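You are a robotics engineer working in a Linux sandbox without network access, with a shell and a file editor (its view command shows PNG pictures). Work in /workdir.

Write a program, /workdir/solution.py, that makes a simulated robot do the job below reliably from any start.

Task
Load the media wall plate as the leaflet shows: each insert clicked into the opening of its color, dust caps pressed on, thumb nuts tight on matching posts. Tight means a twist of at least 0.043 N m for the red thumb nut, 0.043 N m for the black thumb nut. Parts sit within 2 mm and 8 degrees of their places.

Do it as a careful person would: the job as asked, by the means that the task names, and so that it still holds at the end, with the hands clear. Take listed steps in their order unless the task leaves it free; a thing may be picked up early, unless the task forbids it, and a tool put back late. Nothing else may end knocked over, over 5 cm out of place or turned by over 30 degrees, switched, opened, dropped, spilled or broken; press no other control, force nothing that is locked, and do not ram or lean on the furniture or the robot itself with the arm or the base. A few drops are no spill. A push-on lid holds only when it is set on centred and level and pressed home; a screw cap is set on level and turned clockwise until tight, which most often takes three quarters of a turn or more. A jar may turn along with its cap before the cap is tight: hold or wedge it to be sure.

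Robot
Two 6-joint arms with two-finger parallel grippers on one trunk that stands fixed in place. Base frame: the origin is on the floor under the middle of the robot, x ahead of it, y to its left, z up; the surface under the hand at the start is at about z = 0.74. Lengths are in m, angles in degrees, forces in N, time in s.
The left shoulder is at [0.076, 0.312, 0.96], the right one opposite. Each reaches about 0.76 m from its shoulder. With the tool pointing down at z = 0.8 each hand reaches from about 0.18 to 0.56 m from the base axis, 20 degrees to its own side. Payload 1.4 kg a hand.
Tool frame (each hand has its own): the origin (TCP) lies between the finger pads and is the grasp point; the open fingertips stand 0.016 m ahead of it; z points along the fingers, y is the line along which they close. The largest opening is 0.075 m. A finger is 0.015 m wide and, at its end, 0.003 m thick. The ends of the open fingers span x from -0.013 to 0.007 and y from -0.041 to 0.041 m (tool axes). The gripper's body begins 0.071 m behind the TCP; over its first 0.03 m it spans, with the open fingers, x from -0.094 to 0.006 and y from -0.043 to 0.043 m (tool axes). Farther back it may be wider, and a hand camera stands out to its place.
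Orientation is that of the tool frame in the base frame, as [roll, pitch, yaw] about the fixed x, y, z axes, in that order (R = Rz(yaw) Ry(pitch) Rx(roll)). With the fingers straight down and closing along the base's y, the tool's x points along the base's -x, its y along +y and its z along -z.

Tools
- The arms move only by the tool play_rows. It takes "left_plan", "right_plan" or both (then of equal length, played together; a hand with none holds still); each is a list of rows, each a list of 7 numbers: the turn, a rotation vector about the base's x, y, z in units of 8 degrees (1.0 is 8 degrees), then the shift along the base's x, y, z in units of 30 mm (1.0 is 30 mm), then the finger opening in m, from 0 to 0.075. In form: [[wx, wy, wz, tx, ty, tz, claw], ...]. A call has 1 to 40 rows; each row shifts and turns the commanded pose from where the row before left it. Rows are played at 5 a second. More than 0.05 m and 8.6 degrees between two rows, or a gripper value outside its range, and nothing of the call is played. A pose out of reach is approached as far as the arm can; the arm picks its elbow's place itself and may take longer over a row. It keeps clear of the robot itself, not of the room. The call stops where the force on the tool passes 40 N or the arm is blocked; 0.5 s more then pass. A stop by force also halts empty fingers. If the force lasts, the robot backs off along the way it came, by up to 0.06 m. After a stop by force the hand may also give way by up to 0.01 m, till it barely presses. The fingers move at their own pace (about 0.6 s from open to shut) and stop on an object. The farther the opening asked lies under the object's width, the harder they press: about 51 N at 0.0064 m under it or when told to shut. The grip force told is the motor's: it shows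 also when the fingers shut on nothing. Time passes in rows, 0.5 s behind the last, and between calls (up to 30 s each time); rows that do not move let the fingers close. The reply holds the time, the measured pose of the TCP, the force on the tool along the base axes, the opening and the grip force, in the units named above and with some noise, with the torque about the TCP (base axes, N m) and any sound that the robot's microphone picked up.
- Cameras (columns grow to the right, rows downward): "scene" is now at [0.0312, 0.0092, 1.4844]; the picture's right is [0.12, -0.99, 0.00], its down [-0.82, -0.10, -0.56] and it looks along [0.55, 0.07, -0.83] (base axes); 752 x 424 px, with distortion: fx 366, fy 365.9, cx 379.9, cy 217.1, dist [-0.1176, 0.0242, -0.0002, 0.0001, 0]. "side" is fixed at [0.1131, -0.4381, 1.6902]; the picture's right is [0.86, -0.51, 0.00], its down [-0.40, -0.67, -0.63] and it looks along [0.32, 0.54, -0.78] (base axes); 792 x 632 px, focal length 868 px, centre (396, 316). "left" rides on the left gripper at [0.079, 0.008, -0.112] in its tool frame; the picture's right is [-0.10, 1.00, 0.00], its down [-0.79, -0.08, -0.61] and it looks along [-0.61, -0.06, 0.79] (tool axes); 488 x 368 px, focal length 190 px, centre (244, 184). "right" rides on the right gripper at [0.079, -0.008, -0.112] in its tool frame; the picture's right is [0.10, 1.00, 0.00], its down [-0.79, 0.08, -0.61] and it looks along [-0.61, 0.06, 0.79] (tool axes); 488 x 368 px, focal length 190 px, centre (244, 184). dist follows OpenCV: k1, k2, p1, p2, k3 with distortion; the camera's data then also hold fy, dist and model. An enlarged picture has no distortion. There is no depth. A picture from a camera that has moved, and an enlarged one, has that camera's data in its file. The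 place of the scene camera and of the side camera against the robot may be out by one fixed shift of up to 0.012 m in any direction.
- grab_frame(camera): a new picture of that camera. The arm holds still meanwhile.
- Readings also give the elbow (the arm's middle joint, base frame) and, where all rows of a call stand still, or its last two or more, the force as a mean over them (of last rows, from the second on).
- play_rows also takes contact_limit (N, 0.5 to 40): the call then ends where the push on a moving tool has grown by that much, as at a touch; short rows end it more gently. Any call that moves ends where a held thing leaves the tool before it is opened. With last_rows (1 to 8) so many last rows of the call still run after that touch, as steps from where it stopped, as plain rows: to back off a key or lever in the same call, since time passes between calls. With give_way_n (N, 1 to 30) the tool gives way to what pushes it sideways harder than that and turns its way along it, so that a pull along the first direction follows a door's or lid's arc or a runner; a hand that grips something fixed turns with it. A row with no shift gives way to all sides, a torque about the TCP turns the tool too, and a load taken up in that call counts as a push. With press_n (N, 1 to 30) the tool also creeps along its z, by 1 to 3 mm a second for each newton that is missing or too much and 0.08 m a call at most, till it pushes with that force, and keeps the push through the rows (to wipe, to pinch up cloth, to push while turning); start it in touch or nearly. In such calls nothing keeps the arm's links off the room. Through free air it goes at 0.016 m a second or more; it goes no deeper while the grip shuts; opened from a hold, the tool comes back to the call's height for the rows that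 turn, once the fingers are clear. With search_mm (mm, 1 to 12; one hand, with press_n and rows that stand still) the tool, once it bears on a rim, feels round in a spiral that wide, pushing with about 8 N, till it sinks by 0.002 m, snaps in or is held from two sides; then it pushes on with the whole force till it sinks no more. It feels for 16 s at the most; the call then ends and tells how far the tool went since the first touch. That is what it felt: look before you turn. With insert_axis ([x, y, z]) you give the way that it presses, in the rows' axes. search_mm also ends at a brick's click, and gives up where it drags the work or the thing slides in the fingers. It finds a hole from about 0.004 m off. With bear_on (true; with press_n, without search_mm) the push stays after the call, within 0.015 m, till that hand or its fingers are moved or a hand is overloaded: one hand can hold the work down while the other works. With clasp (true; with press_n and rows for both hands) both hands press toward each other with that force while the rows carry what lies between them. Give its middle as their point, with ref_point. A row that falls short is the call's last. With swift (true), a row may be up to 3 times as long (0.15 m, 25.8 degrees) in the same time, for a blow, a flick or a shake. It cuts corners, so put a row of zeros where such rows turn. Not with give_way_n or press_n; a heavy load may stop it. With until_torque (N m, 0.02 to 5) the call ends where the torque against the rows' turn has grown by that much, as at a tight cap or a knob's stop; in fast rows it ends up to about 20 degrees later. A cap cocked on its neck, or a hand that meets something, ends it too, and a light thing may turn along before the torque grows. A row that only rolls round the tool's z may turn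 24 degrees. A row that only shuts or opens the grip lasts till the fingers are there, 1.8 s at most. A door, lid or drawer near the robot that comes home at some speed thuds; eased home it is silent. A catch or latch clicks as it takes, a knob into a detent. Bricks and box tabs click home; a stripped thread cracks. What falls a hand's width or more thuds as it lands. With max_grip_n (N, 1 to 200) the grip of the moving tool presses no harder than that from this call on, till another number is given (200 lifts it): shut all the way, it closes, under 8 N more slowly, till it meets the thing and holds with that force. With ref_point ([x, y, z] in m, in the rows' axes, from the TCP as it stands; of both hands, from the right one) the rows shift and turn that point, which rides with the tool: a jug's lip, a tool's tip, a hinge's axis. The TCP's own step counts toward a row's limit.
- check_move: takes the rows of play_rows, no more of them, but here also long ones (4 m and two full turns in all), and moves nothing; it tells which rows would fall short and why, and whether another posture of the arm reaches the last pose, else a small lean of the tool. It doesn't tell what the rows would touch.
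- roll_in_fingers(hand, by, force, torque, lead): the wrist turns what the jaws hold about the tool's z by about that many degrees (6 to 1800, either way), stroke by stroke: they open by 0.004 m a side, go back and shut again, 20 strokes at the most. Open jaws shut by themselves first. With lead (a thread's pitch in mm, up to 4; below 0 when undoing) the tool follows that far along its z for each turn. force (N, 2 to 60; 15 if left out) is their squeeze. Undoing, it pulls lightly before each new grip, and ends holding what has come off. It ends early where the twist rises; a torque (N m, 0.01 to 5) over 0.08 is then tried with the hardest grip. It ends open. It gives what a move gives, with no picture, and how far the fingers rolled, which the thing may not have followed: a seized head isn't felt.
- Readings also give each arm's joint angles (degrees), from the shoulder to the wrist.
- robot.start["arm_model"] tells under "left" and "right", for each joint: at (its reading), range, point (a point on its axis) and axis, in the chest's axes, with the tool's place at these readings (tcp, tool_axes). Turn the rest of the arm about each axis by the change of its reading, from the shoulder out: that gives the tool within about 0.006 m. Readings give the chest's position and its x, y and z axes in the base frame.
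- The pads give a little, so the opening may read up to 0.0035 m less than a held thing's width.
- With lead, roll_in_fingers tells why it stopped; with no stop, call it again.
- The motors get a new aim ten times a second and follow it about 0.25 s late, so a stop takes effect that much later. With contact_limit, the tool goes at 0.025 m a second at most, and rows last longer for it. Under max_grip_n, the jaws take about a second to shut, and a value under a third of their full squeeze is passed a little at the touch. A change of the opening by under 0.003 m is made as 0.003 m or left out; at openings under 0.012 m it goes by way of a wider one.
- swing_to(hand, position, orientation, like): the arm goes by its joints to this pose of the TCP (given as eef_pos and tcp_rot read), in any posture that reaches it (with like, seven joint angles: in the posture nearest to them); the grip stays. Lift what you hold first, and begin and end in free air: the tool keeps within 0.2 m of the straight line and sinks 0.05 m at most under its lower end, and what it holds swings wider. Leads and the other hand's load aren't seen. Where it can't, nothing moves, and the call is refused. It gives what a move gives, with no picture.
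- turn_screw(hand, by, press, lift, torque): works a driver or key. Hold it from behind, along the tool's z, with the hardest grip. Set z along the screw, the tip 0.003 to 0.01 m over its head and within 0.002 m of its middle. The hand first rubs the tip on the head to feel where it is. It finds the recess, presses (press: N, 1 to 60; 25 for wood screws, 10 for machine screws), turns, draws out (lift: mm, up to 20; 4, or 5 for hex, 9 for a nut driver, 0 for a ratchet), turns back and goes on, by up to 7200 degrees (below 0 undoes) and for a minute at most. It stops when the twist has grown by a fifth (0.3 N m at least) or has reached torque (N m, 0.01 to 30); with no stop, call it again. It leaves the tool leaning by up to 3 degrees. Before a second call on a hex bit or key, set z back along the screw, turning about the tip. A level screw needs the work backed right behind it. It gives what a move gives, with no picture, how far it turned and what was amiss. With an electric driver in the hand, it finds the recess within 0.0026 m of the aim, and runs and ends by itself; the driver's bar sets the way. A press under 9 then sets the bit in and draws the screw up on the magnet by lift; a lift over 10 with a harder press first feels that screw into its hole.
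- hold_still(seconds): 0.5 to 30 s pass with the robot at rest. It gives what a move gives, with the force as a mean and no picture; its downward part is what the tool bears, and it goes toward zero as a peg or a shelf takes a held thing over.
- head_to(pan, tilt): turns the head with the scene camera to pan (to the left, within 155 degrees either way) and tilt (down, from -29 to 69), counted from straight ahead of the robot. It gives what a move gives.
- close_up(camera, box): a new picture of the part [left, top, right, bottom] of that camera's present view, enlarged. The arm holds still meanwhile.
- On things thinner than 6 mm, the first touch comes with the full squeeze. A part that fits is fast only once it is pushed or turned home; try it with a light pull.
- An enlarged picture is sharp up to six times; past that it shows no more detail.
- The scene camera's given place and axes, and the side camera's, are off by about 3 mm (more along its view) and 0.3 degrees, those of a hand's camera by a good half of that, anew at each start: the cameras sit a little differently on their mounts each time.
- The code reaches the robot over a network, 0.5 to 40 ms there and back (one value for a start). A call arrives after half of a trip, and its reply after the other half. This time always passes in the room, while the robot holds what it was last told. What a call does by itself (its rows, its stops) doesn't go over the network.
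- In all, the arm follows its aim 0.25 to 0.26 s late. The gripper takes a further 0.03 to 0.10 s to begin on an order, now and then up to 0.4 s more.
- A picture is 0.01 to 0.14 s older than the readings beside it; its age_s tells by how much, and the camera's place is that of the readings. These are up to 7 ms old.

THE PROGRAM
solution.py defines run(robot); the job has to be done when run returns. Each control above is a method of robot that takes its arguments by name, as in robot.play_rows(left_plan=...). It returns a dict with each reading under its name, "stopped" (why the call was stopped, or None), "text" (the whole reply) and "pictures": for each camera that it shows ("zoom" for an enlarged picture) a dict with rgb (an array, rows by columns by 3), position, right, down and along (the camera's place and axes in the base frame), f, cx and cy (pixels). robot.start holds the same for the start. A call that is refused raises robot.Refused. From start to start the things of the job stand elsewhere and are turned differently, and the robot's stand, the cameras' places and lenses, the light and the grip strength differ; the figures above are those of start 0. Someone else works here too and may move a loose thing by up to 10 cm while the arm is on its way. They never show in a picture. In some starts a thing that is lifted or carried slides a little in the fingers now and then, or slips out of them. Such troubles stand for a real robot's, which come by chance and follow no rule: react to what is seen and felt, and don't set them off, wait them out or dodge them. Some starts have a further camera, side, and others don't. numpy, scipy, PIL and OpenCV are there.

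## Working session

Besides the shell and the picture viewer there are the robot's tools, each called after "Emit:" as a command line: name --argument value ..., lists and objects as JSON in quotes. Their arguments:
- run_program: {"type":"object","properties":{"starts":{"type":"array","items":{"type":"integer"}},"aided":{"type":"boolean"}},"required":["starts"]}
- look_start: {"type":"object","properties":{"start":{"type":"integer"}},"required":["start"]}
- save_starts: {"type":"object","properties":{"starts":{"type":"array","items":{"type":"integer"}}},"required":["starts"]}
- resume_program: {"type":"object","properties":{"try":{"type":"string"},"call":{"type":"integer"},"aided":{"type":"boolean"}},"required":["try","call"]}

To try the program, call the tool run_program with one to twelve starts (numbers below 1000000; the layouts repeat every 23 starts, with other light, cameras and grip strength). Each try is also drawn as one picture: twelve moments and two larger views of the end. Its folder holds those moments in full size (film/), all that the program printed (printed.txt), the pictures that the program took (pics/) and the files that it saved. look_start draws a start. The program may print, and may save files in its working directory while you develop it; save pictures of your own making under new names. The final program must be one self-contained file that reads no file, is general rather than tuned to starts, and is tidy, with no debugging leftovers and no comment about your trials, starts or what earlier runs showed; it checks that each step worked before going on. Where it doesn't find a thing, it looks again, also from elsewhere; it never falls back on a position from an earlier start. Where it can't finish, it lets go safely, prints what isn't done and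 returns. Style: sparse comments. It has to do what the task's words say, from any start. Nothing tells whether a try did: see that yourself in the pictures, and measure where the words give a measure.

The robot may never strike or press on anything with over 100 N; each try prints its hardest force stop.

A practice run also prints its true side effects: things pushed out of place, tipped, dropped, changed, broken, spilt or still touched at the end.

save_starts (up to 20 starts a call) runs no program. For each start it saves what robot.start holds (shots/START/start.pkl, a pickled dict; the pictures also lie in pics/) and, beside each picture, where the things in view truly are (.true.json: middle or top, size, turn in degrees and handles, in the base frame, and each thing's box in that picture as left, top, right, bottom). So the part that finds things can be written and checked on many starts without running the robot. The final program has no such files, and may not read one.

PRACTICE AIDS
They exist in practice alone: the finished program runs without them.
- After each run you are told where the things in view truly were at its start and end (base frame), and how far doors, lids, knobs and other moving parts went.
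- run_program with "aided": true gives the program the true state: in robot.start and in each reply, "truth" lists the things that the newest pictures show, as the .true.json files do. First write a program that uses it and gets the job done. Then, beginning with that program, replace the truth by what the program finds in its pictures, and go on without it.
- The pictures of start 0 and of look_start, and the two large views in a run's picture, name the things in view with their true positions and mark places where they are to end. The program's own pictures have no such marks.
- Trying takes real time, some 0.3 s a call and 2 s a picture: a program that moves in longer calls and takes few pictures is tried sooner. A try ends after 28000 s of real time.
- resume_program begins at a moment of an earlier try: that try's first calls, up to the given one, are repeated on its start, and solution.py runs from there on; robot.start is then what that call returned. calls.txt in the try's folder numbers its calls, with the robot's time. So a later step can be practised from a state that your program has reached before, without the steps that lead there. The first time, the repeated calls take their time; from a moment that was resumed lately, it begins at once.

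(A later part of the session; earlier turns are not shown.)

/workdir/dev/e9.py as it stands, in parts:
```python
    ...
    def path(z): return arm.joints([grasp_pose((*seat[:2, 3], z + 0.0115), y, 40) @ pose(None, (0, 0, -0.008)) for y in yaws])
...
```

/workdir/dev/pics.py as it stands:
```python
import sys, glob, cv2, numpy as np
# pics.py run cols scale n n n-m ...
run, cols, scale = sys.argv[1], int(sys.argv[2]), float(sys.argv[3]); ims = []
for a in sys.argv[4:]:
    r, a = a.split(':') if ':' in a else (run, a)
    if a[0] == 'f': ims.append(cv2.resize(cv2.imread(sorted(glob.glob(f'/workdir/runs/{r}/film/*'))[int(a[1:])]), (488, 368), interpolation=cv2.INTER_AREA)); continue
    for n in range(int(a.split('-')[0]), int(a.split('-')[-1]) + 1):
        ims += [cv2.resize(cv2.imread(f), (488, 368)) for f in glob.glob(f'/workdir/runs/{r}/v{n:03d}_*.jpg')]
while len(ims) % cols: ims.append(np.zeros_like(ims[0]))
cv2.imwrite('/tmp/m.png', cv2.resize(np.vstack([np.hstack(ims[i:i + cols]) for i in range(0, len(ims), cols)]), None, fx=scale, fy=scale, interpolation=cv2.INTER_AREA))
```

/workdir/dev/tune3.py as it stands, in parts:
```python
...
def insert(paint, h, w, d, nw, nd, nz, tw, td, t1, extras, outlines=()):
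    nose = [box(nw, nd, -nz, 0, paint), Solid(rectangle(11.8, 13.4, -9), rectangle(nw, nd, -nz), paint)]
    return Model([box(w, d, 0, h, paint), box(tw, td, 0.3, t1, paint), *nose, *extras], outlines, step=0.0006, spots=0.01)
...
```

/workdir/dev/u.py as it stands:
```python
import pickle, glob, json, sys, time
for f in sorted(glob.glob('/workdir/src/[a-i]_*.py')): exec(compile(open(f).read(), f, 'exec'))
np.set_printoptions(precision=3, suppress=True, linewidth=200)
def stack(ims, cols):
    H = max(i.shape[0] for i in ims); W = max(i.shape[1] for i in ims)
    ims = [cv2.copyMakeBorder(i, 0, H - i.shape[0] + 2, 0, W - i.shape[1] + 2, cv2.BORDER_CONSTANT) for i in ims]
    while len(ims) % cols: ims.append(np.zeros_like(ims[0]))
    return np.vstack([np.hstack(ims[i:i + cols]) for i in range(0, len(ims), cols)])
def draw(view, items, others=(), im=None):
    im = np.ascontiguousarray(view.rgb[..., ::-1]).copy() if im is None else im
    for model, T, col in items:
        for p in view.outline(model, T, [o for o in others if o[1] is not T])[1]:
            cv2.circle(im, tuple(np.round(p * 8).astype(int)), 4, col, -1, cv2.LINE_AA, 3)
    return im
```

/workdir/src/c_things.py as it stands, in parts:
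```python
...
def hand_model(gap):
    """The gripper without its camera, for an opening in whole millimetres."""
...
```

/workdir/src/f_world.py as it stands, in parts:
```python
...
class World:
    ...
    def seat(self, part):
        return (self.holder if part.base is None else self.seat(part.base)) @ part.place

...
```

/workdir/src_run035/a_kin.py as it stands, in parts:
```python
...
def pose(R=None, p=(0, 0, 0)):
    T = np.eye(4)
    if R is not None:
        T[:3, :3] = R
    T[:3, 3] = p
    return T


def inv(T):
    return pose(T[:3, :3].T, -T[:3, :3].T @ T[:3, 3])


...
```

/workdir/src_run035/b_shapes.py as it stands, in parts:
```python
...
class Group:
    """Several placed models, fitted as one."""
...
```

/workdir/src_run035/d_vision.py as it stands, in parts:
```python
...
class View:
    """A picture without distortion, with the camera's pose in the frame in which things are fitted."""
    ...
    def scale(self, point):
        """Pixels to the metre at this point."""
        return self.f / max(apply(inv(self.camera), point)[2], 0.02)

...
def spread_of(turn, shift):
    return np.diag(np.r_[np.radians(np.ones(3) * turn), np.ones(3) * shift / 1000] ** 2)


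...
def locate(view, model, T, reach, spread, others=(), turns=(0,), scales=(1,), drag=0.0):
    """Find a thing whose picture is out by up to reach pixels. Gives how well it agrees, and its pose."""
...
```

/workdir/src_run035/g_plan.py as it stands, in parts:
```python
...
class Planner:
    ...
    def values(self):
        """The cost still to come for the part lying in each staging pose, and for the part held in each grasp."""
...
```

```bash
cd /workdir && ls runs/036_start92 | head -20; cut -c1-220 runs/036_start92/out.txt | grep -v stir | head -120
```

```text
calls.txt
film
film.png
out.txt
pics
printed.txt
solution.py
v001.pkl
v001_register.jpg
v002.pkl
v002_register.jpg
v003.pkl
v003_register.jpg
v004.pkl
v004_register.jpg
v005.pkl
v005_register.jpg
v006.pkl
v006_register.jpg
v007.pkl
survey holder [553.2  68.5 780. ] boards [ 545.3 -155.3] [537.5 315.3] leaflet True
     black thumb nut False
fingers left 0.8 [ 0.  -0.2  0.   1.  -0.3 -0.2]
cal left 0.53 [ -1.3  -2.7  -3.3  18.9 -14.1   1.9]
cal left 0.52 [ 0.8  0.1  0.3 -0.8  1.9  2.1]
cal left 0.56 [-0.1  0.2  0.2 -0.9  0.   2.1]
cal left 0.46 [0.1 0.2 0.4 1.5 3.9 0.7]
cal left 0.58 [-0.1  0.2  0.2 -2.3 -1.  -1. ]
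   offsets [ 0.6 -0.7  1.1 -0.6  3.   3.3] [3.3 2.4 2.2] residual [0.3 0.5 0.1 1.4 1.1 1.4] white [275.3 256.6 235.9]
fingers right 0.59 [-0.8 -0.3 -0.8  3.   1.4 -4.2]
cal right 0.55 [ 2.   4.5 -3.2 -6.9  6.1 18.9]
cal right 0.54 [ 0.5 -0.2 -0.6 -0.3  0.8  1. ]
cal right 0.57 [ 0.1 -0.  -0.1 -0.2  0.5  3.6]
cal right 0.49 [ 0.3  0.4 -0.3 -0.6  1.5  6.3]
cal right 0.55 [-0.3  0.1 -0.2  3.6 -1.  -3.8]
   offsets [ 0.9  0.1  0.7  3.2  2.9 -3.1] [17.8  8.3 -0.9] residual [0.3 0.5 0.3 2.  3.3 1.4] white [211.3 211.1 199.3]
black thumb nut 1832
survey holder [553.2  68.5 780. ] boards [ 545.3 -155.2] [537.5 315.3] leaflet True
     black thumb nut False
   sweep [603.2  77.9 753.5] 19
   register 0 0.59 [ 0.   0.2 -0.1 -0.7 -1.7  3. ]
#1   register 1 0.59 [ 0.  -0.  -0.3 -1.2 -0.7 -0.3]
#2   sweep [553.2  68.5 790. ] 9
   sweep [642.4 143.6 750. ] 19
   register 0 0.53 [-0.2  0.  -0.2 -1.1 -1.7  2.6]
#3   register 2 0.68 [ 0.  -0.1 -0.5 -1.6  1.4  0.8]
#4   sweep [533.4 191.9 750. ] 14
   register 0 0.55 [ 0.3  0.1  0.  -1.   1.4 -2.3]
#5   register 1 0.73 [-0.1 -0.   0.6  0.1  0.7  0.5]
#6   sweep [573.  -54.9 750. ] 0
   register 0 0.52 [ 0.9  0.4  1.3  1.5 -1.2 -4.6]
#7   register 1 0.69 [-0.1  0.  -1.6 -2.7  1.3  0.5]
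#8   sweep [620.  -99.9 747.9] 8
   register 2 0.84 [ 0.4 -0.1  0.3 -0.4 -0.8  1.2]
#9   sweep [614.6 263.3 747.7] 33
   register 2 0.82 [ 0.6 -0.1  0.9 -1.   3.5  2.4]
#10#11   inspect [4, 3, -8, -13, -20] 11 False [ -0.1  -0.    0.3   4.8 -15.   -0. ] 
   TROUBLE it is not where it was seen 
black thumb nut 1948
survey holder [553.2  68.5 780. ] boards [ 545.3 -155.2] [537.5 315.3] leaflet True
     black thumb nut False
   sweep [603.2  77.9 753.5] 18
   register 0 0.58 [ 0.1 -0.1 -0.1  0.5 -0.7  4.4]
#12   register 1 0.56 [ 0.  -0.  -0.3 -1.2 -0.6 -0.4]
#13   sweep [553.2  68.5 790. ] 13
   register 0 0.57 [-0.1 -0.5  0.2  1.5  0.1  1.9]
#14   sweep [642.4 143.6 750. ] 17
   register 0 0.53 [-0.4  0.2 -0.3 -1.3 -2.3  2. ]
#15   sweep [533.4 191.9 750. ] 16
   register 0 0.55 [ 0.7  0.2 -0.  -1.9  3.1 -2.9]
#16   register 1 0.74 [ 0.2 -0.4  1.1  0.1  0.3  1.8]
#17   sweep [573. -55. 750.] 14
   register 0 0.57 [ 0.9  0.4  1.2  2.1 -2.3 -1.5]
#18   register 1 0.69 [-0.1  0.  -2.  -3.   1.2 -0.3]
#19   sweep [620.  -99.9 747.9] 12
   register 2 0.84 [ 0.5 -0.2 -0.2 -1.4 -0.3  2.2]
#20   sweep [614.6 263.3 747.7] 31
   register 2 0.79 [ 0.6 -0.1  0.3 -1.8  3.7  2.9]
#21#22   inspect [5, 3, 3, 0, 0] 23 False [ 91.7 -51.6  91.5 206.1  97.1   7.9] 
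   TROUBLE it is not where it was seen 
black thumb nut 2058
survey holder [553.2  68.5 780. ] boards [ 545.3 -155.2] [537.5 315.3] leaflet True
     black thumb nut False
   sweep [603.2  77.9 753.5] 18
   register 0 0.62 [ 0.  -0.1 -0.1  0.4 -0.7  4.7]
#23   register 1 0.75 [ 0.   0.  -0.  -1.7 -0.7 -0.5]
#24   sweep [553.2  68.5 790. ] 16
   sweep [642.4 143.6 750. ] 20
   register 0 0.55 [-0.4  0.  -0.1 -1.3 -1.9  2.3]
#25   sweep [533.4 191.9 750. ] 15
   register 0 0.56 [ 0.7  0.2 -0.  -1.8  3.4 -2.6]
#26   register 1 0.77 [ 0.2 -0.4  0.8  0.1  0.4  1.7]
#27   sweep [573.  -54.9 750. ] 13
   register 0 0.58 [ 0.9  0.3  1.1  2.2 -1.7 -1.5]
#28   register 1 0.69 [-0.1  0.  -1.8 -2.9  1.1 -0.1]
#29   sweep [620.  -99.9 747.9] 6
   register 2 0.84 [ 0.5 -0.1 -0.2 -1.4 -0.4  2. ]
#30   sweep [614.6 263.3 747.7] 28
   register 1 0.74 [-0.1  0.   1.3  1.9  1.1 -5.6]
#31   sweep [ 620.5 -209.9  748. ] 11
   register 2 0.82 [ 0.7 -0.3  0.  -1.4  1.5  3.9]
#32   sweep [610.3 373.2 747.6] 41
#33   inspect [-32, -41, -48, -49, -59] 11 False [-91.3  52.   91.1 -44.8   3.7   8. ] 
   TROUBLE it is not where it was seen 
black thumb nut 2198
survey holder [553.2  68.5 780. ] boards [ 545.3 -155.2] [537.5 315.4] leaflet True
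     black thumb nut False
   sweep [603.2  77.9 753.4] 19
   register 0 0.58 [ 0.1 -0.1 -0.1  0.4 -0.5  4.4]
#34   register 1 0.54 [ 0.1 -0.  -0.5 -0.4 -0.8 -0.4]
#35   sweep [553.2  68.5 790. ] 11
   sweep [642.4 143.6 750. ] 18
   register 0 0.53 [-0.5  0.2 -0.4 -1.3 -2.2  1.9]
#36   register 2 0.52 [ 0.1 -0.  -0.7 -2.2  1.7  1.4]
#37   sweep [533.4 191.9 750. ] 15
   register 0 0.56 [ 0.7  0.2 -0.1 -1.7  2.7 -2.8]
#38   register 1 0.76 [ 0.2 -0.4  1.2 -0.3  0.5  1.8]
#39   sweep [573. -55. 750.] 14
   register 0 0.56 [ 0.8  0.5  1.2  0.7 -1.3 -4.3]
#40   register 1 0.7 [-0.1  0.  -1.8 -2.8  1.  -0.2]
#41   sweep [620.  -99.9 747.9] 8
   register 2 0.83 [ 0.2 -0.2  0.5 -0.1 -1.1  0.6]
#42   sweep [614.6 263.3 747.7] 26
   register 1 0.54 [-1.4  0.2  0.4  1.5  0.9 -5.7]
#43   sweep [ 620.5 -209.9  747.9] 19
   register 2 0.84 [ 0.5 -0.2  0.8 -1.8  0.8  1.9]
#44   sweep [610.3 373.2 747.6] 20
   TROUBLE it was not found 
black thumb nut 2329
survey holder [553.2  68.5 780. ] boards [ 545.3 -155.2] [537.5 315.3] leaflet True
   register 0 0.53 [ 0.6  0.4  0.4 -2.1  2.7 -1.3]
#45   register 1 0.74 [-0.  -0.1  0.4 -2.  -0.2  0. ]
#46#47   inspect [82, 81, 73, 49, 47] 82 True [-0.3  0.5 -0.8  0.2 -0.6  1. ] 
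   odds 39
   grasp right 81/50/0 w 16.1 spare 5 cost 2.46 exact 
   sight 0.55 73 odds 78 [-0.4 -0.9  0.2  0.   3.2  4.8] depth 4.7
#48   sight 0.41 61 odds 78 [-0.4  1.4 -0.7 -1.   0.9  4.1] depth 4.3
#49   sight 0.42 72 odds 78 [-0.9  0.1 -0.5 -1.7  0.7  0.9] depth 1.7
#50   gripped [ 1.1  0.6 -0.4  0.2 -2.2 -1. ] gap 14.1 of 16.1 [-1.3 -0.4  0.7]
   sight 0.48 64 odds 78 [-0.1 -0.8 -0.2  0.3  0.9 -1.8] depth -1.7
```

View /workdir/runs/036_start92/film.png

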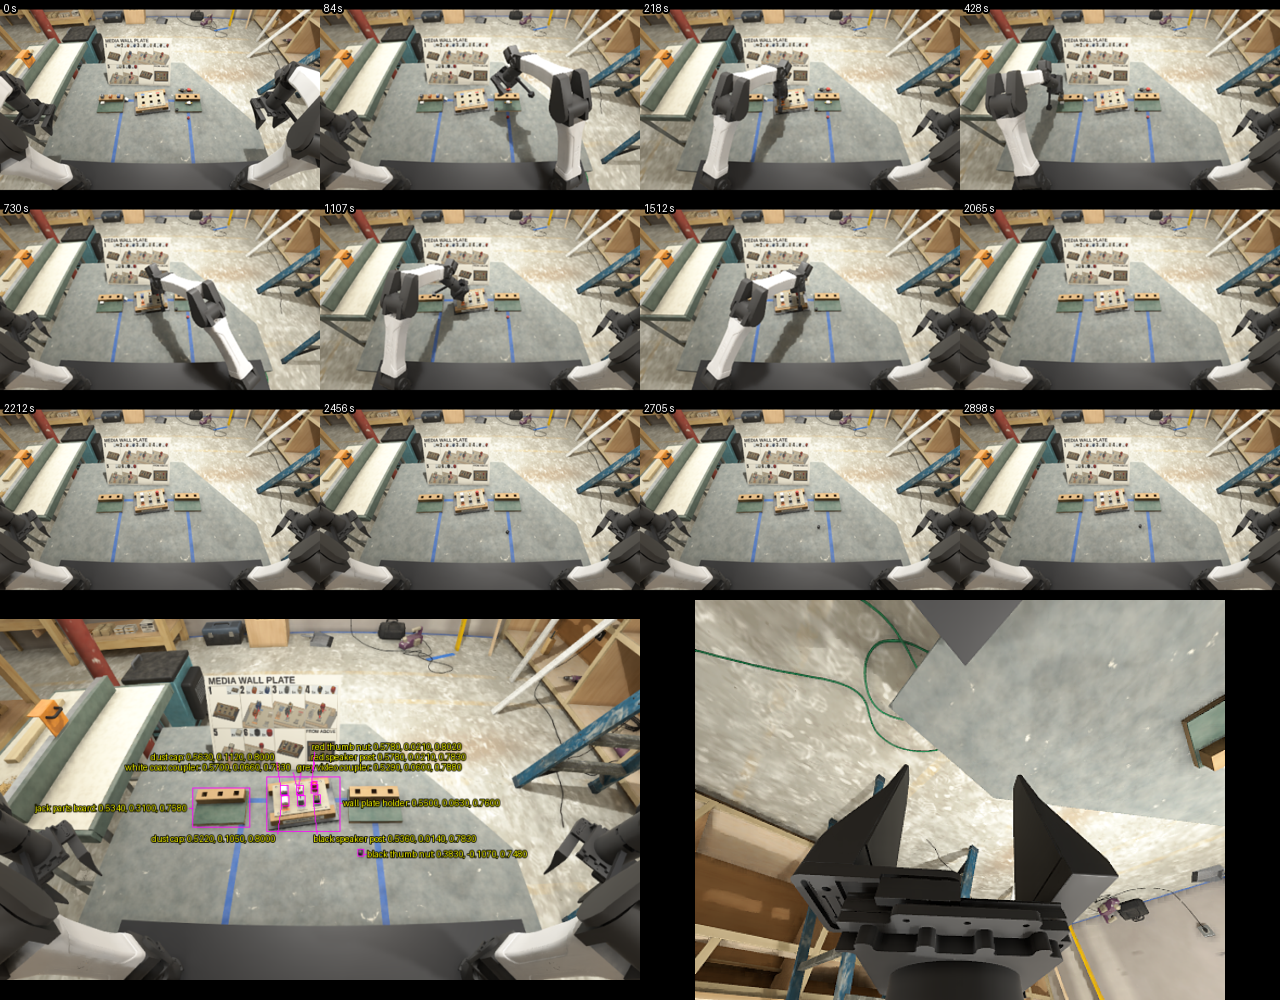

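```bash
cd /workdir && cut -c1-220 runs/036_start92/out.txt | grep -v stir | tail -n +121
```

```text
#51   to -60/-31/0 [ 320. -300.  749.] False
   put [ 0.   0.2  0.1 -0.4 -0.2  1.7] [-2.7  0.1  2.8]
black thumb nut 2387
#52   inspect [87, 83, 70, 53, 38] 87 True [ 3.   0.7  0.7 -0.6 -1.8 -1. ] 
   odds 28
   grasp right 120/-33/0 w 16.1 spare 5 cost 0.81 exact 
   sight 0.4 68 odds 28 [ 1.7 -0.5 -2.8 -2.3 -0.9  5.7] depth 6.0
#53   sight 0.41 71 odds 28 [ 0.1 -0.5 -0.2 -0.8  0.3  3.9] depth 3.8
#54   sight 0.33 63 odds 28 [ 0.3 -0.7 -0.6 -1.   0.5  1. ] depth 1.4
#55   gripped [-1.1  1.  -0.6  2.6  3.5 -2.7] gap 14.1 of 16.1 [-3.5  3.3  9.6]
   sight 0.41 42 odds 28 [-0.2 -1.9 -0.5  0.5  1.  -1.1] depth -1.1
#56   to 24/67/0 [539.7  19.7 801.9] True
   holder 0.3 [ 0.5 -0.1 -0.3 -1.6  2.1  0.5]
#57   holder 0.3 [ 0.5 -0.1 -0.3 -1.6  2.1  0.5]
#58   TROUBLE the plate is not where it stood 
      > stopped in row 10 (right hand): the held thing left the tool; the commanded pose is now the measured one
   RECOVERY FAILED ^^^^^^^^^^^^^^^^^^^^^^^^^^^^^^^^^^^^^^^^^^^^^^^^^^^^^^^^^^^^^^^^^^^^^^^^^^^^^^^^^^^^^^^^^^^^^
  File "solution.py", line 818, in play
    raise Trouble(self.reply['stopped'])
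<run_path>.Trouble: stopped in row 10 (right hand): the held thing left the tool; the commanded pose is now the measured one
black thumb nut 2443
survey holder [553.2  68.5 780. ] boards [ 545.3 -155.2] [537.5 315.3] leaflet True
#59   inspect [73, 70, 66, 62, 53] 73 True [-178.3   -0.4   -0.2   -2.7    2.    13.8] 
   odds 21
   grasp right 141/-30/0 w 16.1 spare 5 cost 0.69 exact 
   sight 0.41 50 odds 21 [ 0.4 -0.4  0.2 -0.6 -1.1 -1.5] depth -1.0
#60   sight 0.39 55 odds 21 [ 0.2 -0.3  0.2 -0.1 -0.3 -1.1] depth -0.9
#61   sight 0.45 66 odds 21 [-0.1  0.2 -0.1  0.4  0.6 -0.9] depth -1.0
#62   gripped [-0.4 -0.1 -0.1  1.7  0.2 -0. ] gap 14.1 of 16.1 [-1.6 -1.3  2.4]
   sight 0.43 52 odds 21 [ 0.1  0.5 -0.1  1.9  0.5  1.4] depth 0.2
#63   to 24/61/0 [539.7  19.7 801.9] True
   holder 0.31 [ 0.5 -0.1 -0.6  0.7 -0.9  0.4]
#64   holder 0.31 [ 0.5 -0.  -0.6  0.7 -0.9  0.4]
#65   TROUBLE the plate is not where it stood 
   put [-0.  -0.6  0.2 -2.9 -0.2  1.6] [-3.1 -1.1  3.6]
black thumb nut 2513
survey holder [553.2  68.5 780. ] boards [ 545.3 -155.2] [537.5 315.4] leaflet True
   register 1 0.7 [-0.1  0.5 -0.4 -0.3 -1.3  4.3]
#66#67   inspect [65, 60, 58, 58, 38] 65 True [180.   -0.7   0.2   0.7  -1.5  14.4] 
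   odds -23
   grasp left -48/30/0 w 16.1 spare 5 cost 0.12 exact 
   sight 0.61 65 odds 44 [ 0.4 -1.9  0.  -3.9  1.5 -3.4] depth -1.4
#68   sight 0.57 62 odds 67 [ 0.1 -0.3 -0.1  0.8  0.  -1.1] depth -1.3
#69   sight 0.53 57 odds 85 [-0.6 -0.4 -0.1  1.7 -1.7  0.1] depth -0.6
#70   gripped [ 0.6  0.2 -0.   3.3  0.4 -0.2] gap 14.7 of 16.1 [-0.1  0.6  2.5]
   sight 0.59 50 odds 100 [ 0.3 -2.2 -0.1  3.1 -0.3 -2.2] depth -3.4
#71   to -21/27/0 [539.7  19.7 801.9] True
   holder 0.34 [-0.1 -0.1  0.4  1.4  2.2  2.9]
#72   holder 0.34 [-0.1 -0.1  0.4  1.4  2.2  2.9]
#73   TROUBLE the plate is not where it stood 
   put [-0.2  0.4 -0.   1.6  1.  -4.2] [-1.3  2.4  5.7]
black thumb nut 2571
survey holder [553.2  68.5 780. ] boards [ 545.3 -155.2] [537.5 315.3] leaflet True
   register 0 0.62 [-0.2  0.5 -0.  -2.4  0.7 -0.3]
#74   register 1 0.52 [ 0.  -0.  -0.2 -4.  -0.3  0.2]
#75#76   inspect [90, 89, 78, 77, 76] 90 True [-0.8 -0.3 -1.1  0.8  0.8 -2.4] 
   odds 22
   grasp right 24/30/0 w 16.1 spare 5 cost 0.12 exact 
   sight 0.63 99 odds 44 [-1.   0.5 -1.9  1.4  1.4 -0. ] depth -0.4
#77   sight 0.62 101 odds 66 [-1.  -0.4 -1.5  1.3 -0.5  0.7] depth 0.0
#78   sight 0.53 86 odds 86 [-1.3 -0.5 -1.9 -0.2 -0.4  0.2] depth 0.2
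#79   gripped [ 1.1  0.9 -0.   0.7 -0.5  0.4] gap 14.1 of 16.1 [0.1 0.3 1.3]
   sight 0.57 53 odds 102 [-0.1 -2.8 -0.1  0.4  0.7 -1.2] depth -1.2
#80   to 39/26/0 [539.7  19.7 801.9] True
   holder 0.34 [ 0.1  0.1  0.1 -0.9  0.9  0.3]
#81   holder 0.34 [ 0.1  0.1  0.1 -0.9  0.9  0.3]
#82   TROUBLE the plate is not where it stood 
   put [-0.1 -0.4  0.3 -2.9 -0.7 -0.6] [0.1 1.  1.1]
black thumb nut 2630
survey holder [553.2  68.5 780. ] boards [ 545.3 -155.2] [537.5 315.4] leaflet True
   register 0 0.5 [ 0.2  0.3  0.  -3.5  1.6  3.1]
#83#84   inspect [62, 56, 55, 41, 40] 62 True [179.8  -1.2   1.    1.7  -1.9  13.9] 
   odds -27
   grasp left -26/30/0 w 16.1 spare 5 cost 0.12 exact 
   sight 0.55 86 odds 47 [ 1.5 -0.3  2.1  1.5 -0.1 -1.6] depth -2.0
#85   sight 0.5 63 odds 64 [ 1.5 -0.1  1.3  0.   1.4 -1.3] depth -1.2
#86   sight 0.51 58 odds 83 [ 0.5 -0.5  1.4 -0.6 -0.5 -0. ] depth 0.3
#87   gripped [ 0.1  0.9 -0.7  2.6  0.3  0.4] gap 15.0 of 16.1 [-0.2  0.4  2.4]
   sight 0.49 38 odds 97 [ 0.2 -2.4  0.1  3.  -0.5 -2.5] depth -3.7
#88   to -36/27/0 [539.7  19.7 801.9] True
   holder 0.31 [-0.  -0.1  0.2  1.5  1.1  2.8]
#89   holder 0.31 [-0.  -0.1  0.2  1.5  1.1  2.8]
#90   TROUBLE the plate is not where it stood 
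   put [-0.2  1.1  0.   4.5 -0.  -5.3] [-2.5  1.4  6.3]
black thumb nut 2692
survey holder [553.2  68.5 780. ] boards [ 545.3 -155.2] [537.5 315.4] leaflet True
   register 1 0.64 [ 0.   0.4 -0.4 -0.4 -0.8  4.1]
#91#92   inspect [85, 84, 82, 82, 81] 85 True [-0.2  0.   6.3  1.  -1.7 -1.6] 
   odds 26
   grasp left -44/30/0 w 16.1 spare 5 cost 0.12 exact 
   sight 0.47 51 odds 47 [ 0.6 -0.9  0.2 -2.3 -0.9 -1.2] depth -0.1
#93   sight 0.47 55 odds 69 [-0.7 -0.1  0.6  0.4  2.1 -0.9] depth -1.0
#94   sight 0.46 51 odds 88 [ 0.9 -0.8  1.3 -1.4 -1.8 -1.9] depth -0.8
#95   gripped [-0.3  0.5 -0.3 -0.6  0.6 -1. ] gap 15.0 of 16.1 [ 1.1 -1.1 -0.4]
   sight 0.58 50 odds 105 [ 0.  -2.6  0.   0.9 -0.4 -2.1] depth -2.3
#96   to -36/27/0 [539.7  19.7 801.9] True
   holder 0.33 [0.  0.1 0.1 0.8 0.6 3.2]
#97   holder 0.33 [0.  0.1 0.1 0.8 0.6 3.2]
#98   TROUBLE the plate is not where it stood 
   put [-0.3  0.4 -0.1 -0.6  0.8 -3.4] [-2.2  0.5  6.8]
black thumb nut 2753
survey holder [553.2  68.5 780. ] boards [ 545.3 -155.2] [537.5 315.4] leaflet True
#99   inspect [99, 98, 91, 66, 65] 99 True [ 0.6 -1.  -0.2 -2.6  0.5 -1.9] 
   odds 25
   grasp right 25/30/0 w 16.1 spare 5 cost 0.12 exact 
   sight 0.55 91 odds 44 [-1.1 -0.1 -1.5 -1.6 -0.1  1.5] depth 2.0
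#100   sight 0.52 92 odds 62 [-1.5 -0.3 -1.9  0.9 -0.7  2. ] depth 1.4
#101   sight 0.49 84 odds 83 [ 0.8 -0.8  0.1 -0.7  0.1  1.3] depth 1.5
#102   gripped [-0.9  0.9  0.2 -0.1 -0.7 -0.6] gap 14.1 of 16.1 [ 1.1  0.8 -0.3]
   sight 0.57 53 odds 101 [-0.2 -3.7 -0.2 -1.   0.5 -1.8] depth -1.0
#103   to 39/25/0 [539.7  19.7 801.9] True
   holder 0.33 [ 0.1  0.1  0.3 -1.7  2.6  0.4]
#104   holder 0.33 [ 0.1  0.1  0.3 -1.7  2.6  0.4]
#105   TROUBLE the plate is not where it stood 
   put [ 0.  -0.4 -0.1 -2.9  1.  -0.9] [0.8 0.2 1.1]
black thumb nut 2811
survey holder [553.2  68.5 780. ] boards [ 545.3 -155.2] [537.5 315.3] leaflet True
     black thumb nut False
   register 0 0.51 [ 0.  -0.  -0.2 -4.1  2.2  3.2]
#106   sweep [390.9 102.4 750.3] 87
   register 0 0.53 [-0.3  0.1 -0.6 -1.5  0.9  1.5]
#107#108   inspect [76, 74, 72, 54, 49] 76 True [-179.5   -8.4   -0.6   -1.9    0.8   14.9] 
   odds -27
   grasp right 44/30/0 w 16.1 spare 5 cost 0.12 exact 
   sight 0.5 90 odds 51 [-0.7 -0.8  0.4 -2.8  4.2  0.4] depth 1.7
#109   sight 0.46 88 odds 76 [-0.9  0.  -0.3 -0.   2.   1. ] depth 1.1
#110   sight 0.48 88 odds 102 [ 0.4 -0.2  0.1 -1.  -3.1  0.6] depth 0.9
#111   gripped [-0.3 -0.1  0.1  2.6  1.3 -0.6] gap 14.1 of 16.1 [-0.1  0.1  2.1]
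   sight 0.55 58 odds 123 [-0.4 -1.8 -0.1  2.3  0.6 -2.3] depth -3.1
#112   to 24/28/0 [539.7  19.7 801.9] True
   holder 0.34 [-0.1 -0.1 -0.4  0.6 -2.1  0.1]
#113   holder 0.34 [-0.1 -0.1 -0.4  0.6 -2.1  0.1]
#114   TROUBLE the plate is not where it stood 
   put [-0.1  0.8  0.   3.9  0.8  0.5] [-1.2  0.4  4.9]
END real 1233 cpu 262
```

```bash
cd /workdir && python3 dev/pics.py 036_start92 3 0.9 57 72 81 89 104 113 && python3 - <<'EOF'
import re, glob, numpy as np
rows = {}
for f in sorted(glob.glob('/workdir/runs/03[234]_start*/out.txt')):
    cur = None
    for l in open(f):
        l = re.sub(r'^(#\d+)+', '', l)
        m = re.match(r'([a-z ]+) \d+$', l.strip('\n'))
        if m and not l.startswith(' '): cur = m.group(1)
        m = re.match(r'\s+holder ([\d.]+)', l)
        if m: rows.setdefault(cur, {}).setdefault(f.split('/')[-2], []).append(float(m.group(1)))
for k, d in rows.items():
    a = np.concatenate(list(d.values())); mins = sorted((min(v), n) for n, v in d.items())
    print(k, len(a), np.percentile(a, [0, 1, 5, 25, 50, 95]).round(2), mins[:5])
EOF
```

```text
blue data jack 206 [0.62 0.64 0.67 0.71 0.74 0.82] [(0.62, '032_start50'), (0.62, '033_start64'), (0.64, '034_start86'), (0.66, '032_start56'), (0.68, '034_start85')]
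orange data jack 193 [0.58 0.59 0.62 0.65 0.68 0.74] [(0.58, '033_start60'), (0.59, '032_start55'), (0.59, '034_start83'), (0.6, '032_start56'), (0.61, '033_start64')]
white coax coupler 350 [0.48 0.49 0.5  0.55 0.58 0.65] [(0.48, '032_start48'), (0.48, '034_start87'), (0.49, '032_start46'), (0.49, '032_start50'), (0.49, '032_start55')]
grey video coupler 184 [0.44 0.47 0.49 0.58 0.6  0.65] [(0.44, '033_start60'), (0.47, '034_start86'), (0.51, '033_start64'), (0.52, '033_start62'), (0.53, '032_start50')]
red speaker post 471 [0.44 0.46 0.48 0.52 0.55 0.65] [(0.44, '032_start53'), (0.45, '032_start48'), (0.45, '032_start55'), (0.45, '032_start57'), (0.46, '033_start58')]
black speaker post 392 [0.43 0.44 0.47 0.52 0.55 0.62] [(0.43, '034_start87'), (0.44, '033_start58'), (0.44, '033_start64'), (0.46, '033_start59'), (0.46, '034_start82')]
dust cap 477 [0.35 0.44 0.46 0.51 0.55 0.61] [(0.35, '032_start50'), (0.43, '033_start60'), (0.45, '033_start62'), (0.45, '034_start82'), (0.48, '032_start56')]
red thumb nut 607 [0.41 0.43 0.45 0.49 0.51 0.59] [(0.41, '033_start62'), (0.42, '032_start55'), (0.44, '032_start46'), (0.44, '032_start54'), (0.44, '032_start57')]
black thumb nut 786 [0.37 0.39 0.43 0.5  0.52 0.59] [(0.37, '033_start76'), (0.4, '032_start53'), (0.41, '032_start50'), (0.43, '032_start55'), (0.43, '033_start63')]
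```

View /tmp/m.png

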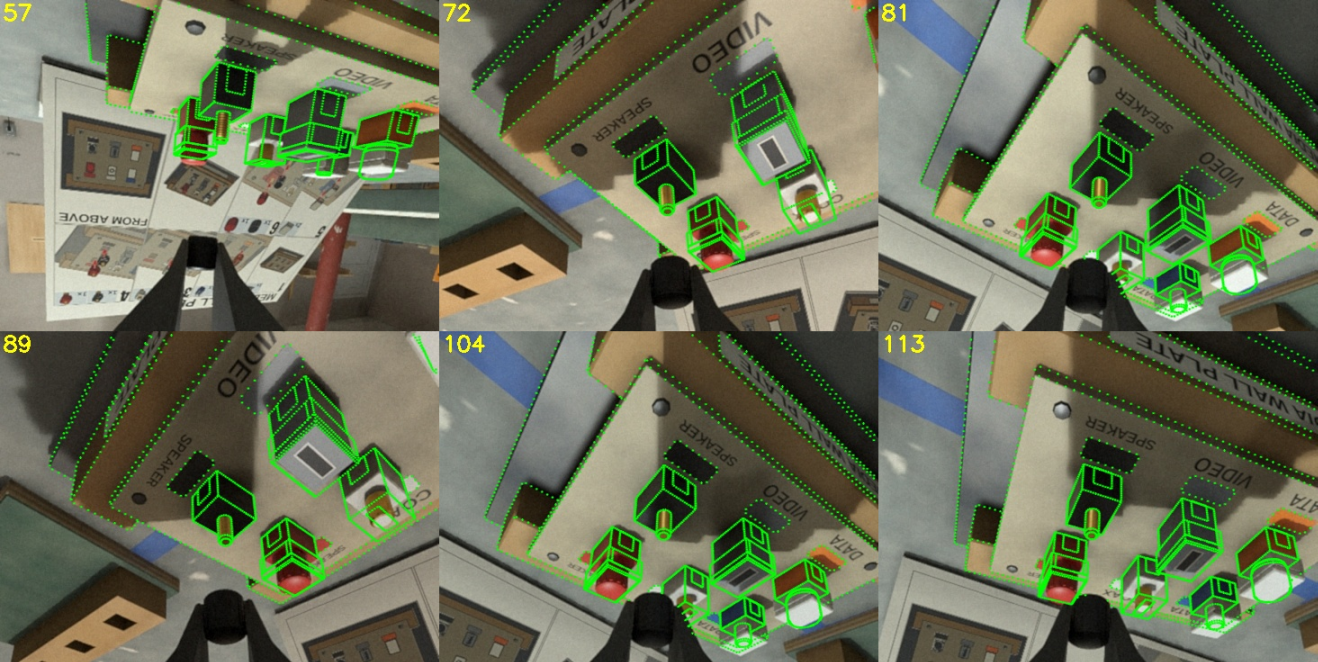

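```bash
cd /workdir && cat src/d_vision.py
```

```text
# ---------------------------------------------------------------- vision

# Hue and its spread (degrees), then the ranges of saturation and brightness of faces that look sideways and up.
PAINTS = {
    'red': (4, 10, (0.45, 1, 0.14, 2), (0.45, 1, 0.4, 2)),
    'orange': (22, 5, (0.62, 1, 0.25, 2), (0.5, 1, 0.4, 2)),
    'blue': (222, 12, (0.28, 1, 0.15, 0.55), (0.4, 1, 0.3, 0.72)),
    'brass': (40, 12, (0.45, 1, 0.15, 2), (0.3, 1, 0.3, 2)),
    'white': (0, 360, (0, 0.2, 0.24, 2), (0, 0.06, 0.74, 2)),
    'grey': (0, 360, (0, 0.2, 0.2, 0.45), (0, 0.09, 0.42, 0.73)),
    'black': (0, 360, (0, 0.4, 0, 0.16), (0, 0.06, 0.17, 0.43)),
    'hole': (0, 360, (0, 1, 0, 0.12), (0, 1, 0, 0.2)),
}


def within(value, low, high, soft):
    return np.exp(-(np.maximum(np.maximum(low - value, value - high), 0) / soft) ** 2)


def likeness(rgb, paint, lit=True):
    """How well white-balanced colours pass for this paint, from 0 to 1."""
    hue, spread, *ranges = PAINTS[paint]
    h, s, v = cv2.split(cv2.cvtColor(rgb.astype(np.float32), cv2.COLOR_RGB2HSV))
    doubt = 0.008 / (v + 0.02)
    return (within(np.abs((h - hue + 180) % 360 - 180), 0, spread / 2, spread / 2 + 40 * doubt / (s + 0.05))
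            * within(s, *ranges[int(lit)][:2], 0.035 + 0.1 * s + doubt) * within(v, *ranges[int(lit)][2:], 0.03 + 0.07 * v))


def camera_of(picture):
    u, _, v = np.linalg.svd(np.c_[picture['right'], picture['down'], picture['along']])
    return pose(u @ v, picture['position'])


class View:
    """A picture without distortion, with the camera's pose in the frame in which things are fitted."""

    def __init__(self, picture, camera, white=(255, 255, 255), shaded=False):
        self.rgb, self.camera, self.white, self.shaded = picture['rgb'], camera, np.float32(white), shaded
        self.f, self.centre = picture['f'], np.array([picture['cx'], picture['cy']]) - 0.5
        self.size = np.array(self.rgb.shape[1::-1])
        soft = cv2.GaussianBlur(np.sqrt(self.rgb.astype(np.float32) + 4), (0, 0), 1.0)
        grey = soft.mean(2, keepdims=True)
        soft = grey + 1.6 * (soft - grey)
        self.gx, self.gy = (cv2.Sobel(soft, cv2.CV_32F, i, 1 - i, ksize=3) / 8 for i in (1, 0))
        self.grain = float(np.median(np.sqrt((self.gx ** 2 + self.gy ** 2).mean(2))))
        self.maps = {}

    @property
    def eye(self):
        return self.camera[:3, 3]

    def project(self, points):
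        p = apply(inv(self.camera), points)
        return self.centre + self.f * p[..., :2] / np.maximum(p[..., 2:], 1e-3)

    def ray(self, uv):
        d = (np.asarray(uv, float) - self.centre) / self.f
        return np.concatenate([d, np.ones_like(d[..., :1])], -1) @ self.camera[:3, :3].T

    def on_level(self, uv, z):
        d = self.ray(uv)
        return self.eye + d * (z - self.eye[2]) / np.minimum(d[..., 2:], -1e-3)

    def scale(self, point):
        """Pixels to the metre at this point."""
        return self.f / max(apply(inv(self.camera), point)[2], 0.02)

    def inside(self, uv, border=3):
        return ((uv > border) & (uv < self.size - 1 - border)).all(-1)

    def grid(self, shrink):
        return np.stack(np.meshgrid(*(np.arange(0, n, shrink) for n in self.size)), -1)

    def crop(self, point, width, scale):
        """The part of the picture about a point, with so many pixels to the metre at most."""
        half, uv = width / 2 * self.scale(point), np.clip(self.project(point), 8, self.size - 8)
        low, high = np.maximum(uv - half, 0).astype(int), np.minimum(uv + half, self.size).astype(int)
        k = min(1.0, scale / self.scale(point))
        rgb = cv2.resize(self.rgb[low[1]:high[1], low[0]:high[0]], None, fx=k, fy=k, interpolation=cv2.INTER_AREA)
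        cx, cy = (self.centre + 0.5 - low) * k
        return View({'rgb': rgb, 'f': self.f * k, 'cx': cx, 'cy': cy}, self.camera, self.white, self.shaded)

    def colour(self, points):
        u, v = np.clip(np.round(self.project(points)), 0, self.size - 1).astype(int).T
        return np.median(self.rgb[v, u], axis=0)

    def painted(self, paint, lit=True):
        if (paint, lit) not in self.maps:
            rgb = self.rgb / self.white
            rgb = cv2.GaussianBlur(np.where(self.rgb > 248, rgb.max(2, keepdims=True), rgb), (0, 0), 1.0)
            self.maps[paint, lit] = np.max([likeness(gain * rgb, paint, lit) for gain in (1, 1.5, 2.2, 3.2)[:1 + self.shaded * (2 + lit)]], axis=0)
        return self.maps[paint, lit]

    def corners(self, mask, blur):
        """How much sharp edges of several directions gather about each pixel."""
        square = (self.gx ** 2 + self.gy ** 2).mean(2)
        weight = mask * square / (square ** 2 + 0.4 ** 4)
        xx, xy, yy = (cv2.GaussianBlur(np.float32(weight * (a * b).mean(2)), (0, 0), blur)
                      for a, b in ((self.gx, self.gx), (self.gx, self.gy), (self.gy, self.gy)))
        return np.sqrt(np.maximum((xx + yy) / 2 - np.hypot((xx - yy) / 2, xy), 0))

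    def covered(self, outlines):
        """Mask of the pixels within these outlines."""
        mask = np.zeros(self.rgb.shape[:2], np.uint8)
        for points in outlines:
            if apply(inv(self.camera), points)[:, 2].min() > 0.02:
                cv2.fillConvexPoly(mask, cv2.convexHull(np.round(self.project(points)).astype(np.int32)), 1)
        return cv2.dilate(mask, np.ones((3, 3), np.uint8)) > 0

    def traced(self, placed):
        """Mask of the pixels on the edges of these models."""
        mask = np.zeros(self.rgb.shape[:2], np.uint8)
        for model, T in placed:
            _, uv, normal = self.outline(model, T)
            along = normal[:, ::-1] * [1, -1] * 0.6 * model.step * self.scale(T[:3, 3])
            cv2.polylines(mask, np.round(np.stack([uv - along, uv + along], 1)).astype(np.int32), False, 1, 2)
        return mask > 0

    def outline(self, model, T, others=(), crop=True):
        """The model's edge samples in view: their numbers, pixels and normals."""
        i = model.edges_seen(apply(inv(T), self.eye))
        points = apply(T, model.at[i])
        uv = self.project(points)
        way = self.project(points + 1e-4 * model.way[i] @ T[:3, :3].T) - uv
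        length = np.linalg.norm(way, axis=1)
        depth = apply(inv(self.camera), points)[:, 2]
        keep = (depth > 0.02) & (length * depth > 0.15e-4 * self.f) & in_sight(points, self.eye, others)
        if crop:
            keep &= self.inside(uv)
        return i[keep], uv[keep], way[keep, ::-1] * [1, -1] / length[keep, None]

    def surface(self, model, T, others=()):
        """The model's face samples in view: their pixels, paints, whether they face up, and their areas (mm²)."""
        i, facing = model.spots_seen(apply(inv(T), self.eye))
        points = apply(T, model.spot[i])
        keep = in_sight(points, self.eye, others)
        i, area = i[keep], facing[keep] * (1000 * model.spacing) ** 2
        return self.project(points[keep]), model.spot_paint[i], model.spot_normal[i] @ T[2, :3] > 0.75, area

    def contrast(self, uv, normal, offsets):
        """How much the picture looks like an edge at these offsets across each sample, from 0 to 1, and the slope."""
        along = normal[:, ::-1] * [1, -1]
        gx = gy = 0
        for t in (-2, 0, 2):
            at = ((uv + t * along)[:, None] + offsets[None, :, None] * normal[:, None]).astype(np.float32)
            gx = gx + cv2.remap(self.gx, at, None, cv2.INTER_LINEAR) / 3
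            gy = gy + cv2.remap(self.gy, at, None, cv2.INTER_LINEAR) / 3
        n = normal[:, None, None]
        across = ((gx * n[..., 0] + gy * n[..., 1]) ** 2).mean(2)
        aside = ((gx * n[..., 1] - gy * n[..., 0]) ** 2).mean(2)
        clean = np.maximum(across - 3 * aside, 0)
        return clean / (clean + (0.07 + 1.5 * self.grain) ** 2 + 3 * aside), np.sqrt(across)

    def crests(self, uv, normal, reach):
        offsets = np.arange(-reach - 1, reach + 2.0)
        worth, slope = self.contrast(uv, normal, offsets)
        a, b, c = slope[:, :-2], slope[:, 1:-1], slope[:, 2:]
        near = cv2.dilate(slope, np.ones((1, 7), np.uint8))[:, 1:-1]
        worth = np.where((b >= a) & (b > c), worth[:, 1:-1] * np.minimum(1, 2.5 * b / (near + 1e-6)) ** 2, 0)
        return offsets[1:-1] + 0.5 * (a - c) / np.minimum(a - 2 * b + c, -1e-6) * (worth > 0), worth

    def matches(self, model, T, others=(), slack=1.0, taken=None):
        """For each edge sample in view, how well the picture bears it out."""
        i, uv, normal = self.outline(model, T, others)
        if len(i) < 8:
            return np.zeros(0)
        place, worth = self.crests(uv, normal, int(2 * slack + 1))
        found = (worth * np.exp(-0.5 * (place / slack) ** 2)).max(1)
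        return found if taken is None else np.where(taken[tuple(np.round(uv[:, ::-1]).astype(int).T)], np.minimum(found, 0.25), found)

    def agreement(self, model, T, others=(), slack=1.0):
        found = self.matches(model, T, others, slack)
        return float(found.sum() / max(len(found), 25))

    def evidence(self, model, T, others, taken=None):
        """The weight of the edges and colours that speak for this pose, less those against it."""
        taken = np.zeros(self.rgb.shape[:2], bool) if taken is None else taken
        uv, paint, lit, area = self.surface(model, T, others)
        total, inside = 0.0, self.inside(uv, 0)
        u, v = np.round(uv[inside]).astype(int).T
        for key in set(zip(paint, lit)):
            mine = ((paint == key[0]) & (lit == key[1]))[inside]
            total += area[inside][mine] @ self.vote(key, taken)[v[mine], u[mine]]
        return total + (self.matches(model, T, others, max(1.0, self.scale(T[:3, 3]) / 3500), taken) - 0.25).sum()

    def vote(self, key, taken):
        like = self.painted(*key)
        return np.where(taken, np.minimum(like - 0.7, 0), like - 0.6) * (0.4 if key[1] else 0.25)

    def pulls(self, model, T, others, width):
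        """For each edge sample, how a turn and a shift of the model move it, and the edges found across it."""
        i, uv, normal = self.outline(model, T, others)
        if len(i) < 12:
            return None
        M = inv(self.camera) @ T
        p = apply(M, model.at[i])
        pull = np.c_[normal, -(normal * p[:, :2]).sum(1) / p[:, 2]] * (self.f / p[:, 2:]) @ M[:3, :3]
        return np.c_[np.cross(model.at[i], pull), pull], *self.crests(uv, normal, width)

    def coarse(self, shrink):
        """Maps of the edges that run in each of eight directions."""
        if shrink not in self.maps:
            layers = []
            for a in np.arange(8) * np.pi / 8:
                across = ((self.gx * np.cos(a) + self.gy * np.sin(a)) ** 2).mean(2)
                aside = ((self.gx * np.sin(a) - self.gy * np.cos(a)) ** 2).mean(2)
                clean = np.maximum(across - 4 * aside, 0).astype(np.float32)
                edge = np.sqrt(clean / (clean + np.float32(0.15 + 2 * self.grain) ** 2))
                edge = cv2.dilate(cv2.blur(edge, (3, 3)), np.ones((shrink | 1,) * 2, np.uint8))
                layers.append(cv2.GaussianBlur(edge, (0, 0), 0.6 * shrink)[::shrink, ::shrink])
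            self.maps[shrink] = np.array(layers) - 0.6 * np.mean(layers, axis=0)
        return self.maps[shrink]

    def edge_terms(self, model, T, others=(), most=140):
        """A template of the model's edges: layer, pixel and weight of each term."""
        _, uv, normal = self.outline(model, T, others, crop=False)
        seen = np.flatnonzero(self.inside(uv, -20))
        pick = seen[np.linspace(0, len(seen) - 1, min(most, len(seen))).astype(int)]
        bins = np.round(np.arctan2(normal[pick, 1], normal[pick, 0]) * 8 / np.pi).astype(int) % 8
        return bins, uv[pick], np.full(len(pick), len(seen) / max(len(pick), 1))

    def swung(self, T, point, shift):
        """The pose turned about the camera so that the point moves by this shift in the picture."""
        a, b = unit(point - self.eye), unit(self.ray(self.project(point) + shift))
        return pose(rot(np.cross(a, b), between(a, b)), self.eye) @ pose(None, -self.eye) @ T


class Slider:
    """Finds the shift at which a template gathers the most from a stack of maps."""

    def __init__(self, layers, shrink, reach, drag=0.0):
        self.shrink, self.r = shrink, int(np.ceil(reach / shrink))
        square = np.linspace(-1, 1, 2 * self.r + 1) ** 2
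        self.worth = 1 - drag * (square + square[:, None])
        padded = np.pad(np.float32(layers), ((0, 0), *[(2 * self.r + 1,) * 2] * 2))
        self.windows = np.lib.stride_tricks.sliding_window_view(padded, (2 * self.r + 1,) * 2, (1, 2))

    def best(self, layer, uv, weight):
        u, v = np.clip(np.round(uv / self.shrink).astype(int) + self.r + 1, 0, np.array(self.windows.shape[2:0:-1]) - 1).T
        total = np.tensordot(np.float32(weight), self.windows[layer, v, u], 1) * self.worth
        row, column = np.unravel_index(total.argmax(), total.shape)
        return float(total.max()), (np.array([column, row]) - self.r) * self.shrink


def spread_of(turn, shift):
    return np.diag(np.r_[np.radians(np.ones(3) * turn), np.ones(3) * shift / 1000] ** 2)


def fit(views, model, T, spread, others=(), reach=8, about=None):
    """Pull the model onto the edges. spread is the covariance of its turn and shift from the expected pose."""
    about = T if about is None else about
    axes = np.kron(np.eye(2), about[:3, :3])
    prior = axes.T @ np.linalg.inv(spread) @ axes
    for width in [w for w in (24, 16, 10, 6, 4) if w <= reach] + [3, 2]:
        found = [p for p in (view.pulls(model, T, others, width) for view in views) if p]
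        off, step = inv(about) @ T, np.zeros(6)
        off = np.r_[rotvec(off[:3, :3]), off[:3, 3]]
        for sigma in np.maximum(np.array([0.6, 0.45, 0.35, 0.3]) * width, 0.7):
            A, b = prior.copy(), -prior @ off
            for J, place, worth in found:
                w = worth * np.exp(-0.5 * ((place - (J @ step)[:, None]) / sigma) ** 2)
                total = w.sum(1)
                weight = total / (total + 0.25) / max(sigma, 1.0) ** 2 * min(1.0, 40 / len(J))
                A += J.T @ (J * weight[:, None])
                b += J.T @ (weight * (w * place).sum(1) / (total + 1e-9))
            step = np.linalg.solve(A, b)
        T = T @ twist(step)
    return T


def locate(view, model, T, reach, spread, others=(), turns=(0,), scales=(1,), drag=0.0):
    """Find a thing whose picture is out by up to reach pixels. Gives how well it agrees, and its pose."""
    middle, slider, found = T[:3, 3], Slider(view.coarse(4), 4, reach, 0.1), []
    for turn, scale in itertools.product(turns, scales):
        H = pose(rot(middle - view.eye, turn) @ T[:3, :3], view.eye + (middle - view.eye) * scale)
        terms = view.edge_terms(model, H, others)
        total, shift = slider.best(*terms)
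        found.append((total / max(terms[2].sum(), 1), view.swung(H, H[:3, 3], shift)))
    fits = []
    for H in [T] + [H for _, H in sorted(found, key=lambda f: -f[0])[:3]]:
        for width in (16, 4):
            H = fit([view], model, H, spread, others, width)
        fits.append((view.agreement(model, H, others), H))
    return max(fits, key=lambda f: f[0] - drag * np.sum((f[1][:3, 3] - middle) ** 2))


def zoom(robot, name, lens, camera, point, width):
    """An enlarged picture that is about this wide at the point."""
    p = apply(inv(camera), point)
    size = np.array(lens['rgb'].shape[1::-1], float)
    x = p[:2] / max(p[2], 0.02)
    if lens.get('dist') is not None:
        x = x * (1 + lens['dist'][0] * (x @ x) + lens['dist'][1] * (x @ x) ** 2)
    half = size / 2 * np.clip(width * lens['f'] / max(p[2], 0.02) / size[0], 1 / 6, 1)
    middle = np.clip(np.array([lens['cx'], lens['cy']]) + lens['f'] * x, half, size - half)
    area = [int(round(v)) for v in (*(middle - half), *(middle + half))]
    return robot.close_up(camera=name, box=area)['pictures']['zoom']
```

```bash
cd /workdir && cat > dev/t_score.py <<'EOF'
import sys; sys.path.insert(0, 'dev')
from u import *
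def load(f):
    png, f_, c, cam, white, items, others, st = pickle.load(open(f, 'rb'))
    return View({'rgb': cv2.imdecode(png, 1), 'f': f_, 'cx': c[0] + .5, 'cy': c[1] + .5}, cam, white, True), items, others, st
w = World()
v, items, others, st = load('runs/036_start92/v081.pkl')
for p, T in zip(w.parts, st['poses']): print(p.name, T is not None and np.round(1000 * (inv(st['holder']) @ T)[:3, 3]))
PL = {'blue': (-46, 21), 'white': (0, 21), 'red': (46, 21), 'orange': (-46, -21), 'grey': (0, -21), 'black': (46, -21)}
for p in w.parts[:6]: p.place = pose(None, np.r_[PL[p.paint], 0] / 1000)
for n in (57, 64, 72, 81, 89, 97, 104, 113):
    v, items, others, st = load(f'runs/036_start92/v{n:03d}.pkl')
    w.holder = st['holder']; origin = pose(None, w.seat(w.parts[9])[:3, 3])
    group = Group([(w.holder_model, w.holder)] + [(p.model, w.seat(p)) for p in w.parts[:9]], origin)
    arm = [a for a in st['arms'] if a[3] == 9][0]
    blind = [(hand_model(round(1000 * arm[2])), arm[1]), (w.parts[9].model, arm[1] @ arm[4])]
    print(n, round(locate(v, group, origin, 0.012 * v.scale(origin[:3, 3]), spread_of(0.7, 2), blind)[0], 2))
EOF
python3 dev/t_score.py
```

```text
blue data jack [ -0. -21.   0.]
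orange data jack [46. 21.  0.]
white coax coupler [-46.  21.   0.]
grey video coupler [ 0. 21.  0.]
red speaker post [-46. -21.   0.]
black speaker post [ 46. -21.   0.]
dust cap [ -0. -21.  14.]
dust cap [46. 21. 14.]
red thumb nut [-46. -21.  14.]
black thumb nut [ 134. -191.  -40.]
57 0.46
64 0.47
72 0.51
81 0.49
89 0.49
97 0.5
104 0.48
113 0.48
```

```bash
cd /workdir; cp final_run035.py solution.py; cat runs/035_start21/printed.txt; grep -v -E 'play_rows$|hold_still$|close_up$' runs/035_start21/calls.txt | head -80; ls runs/035_start21/film
```

```text
The wall plate is loaded.
2 1.6 s grab_frame
4 2.7 s grab_frame
5 3.7 s swing_to
7 6.0 s swing_to
9 8.1 s head_to
10 8.2 s grab_frame
38 54.8 s swing_to
60 92.8 s swing_to
237 282.5 s swing_to
240 290.6 s swing_to
376 451.3 s swing_to
458 548.1 s swing_to
734 858.2 s swing_to
959 1132.8 s swing_to
1460 2134.7 s swing_to
00_0s.png
01_54s.png
02_105s.png
03_207s.png
04_325s.png
05_501s.png
06_689s.png
07_849s.png
08_1046s.png
09_1434s.png
10_1771s.png
11_2136s.png
```

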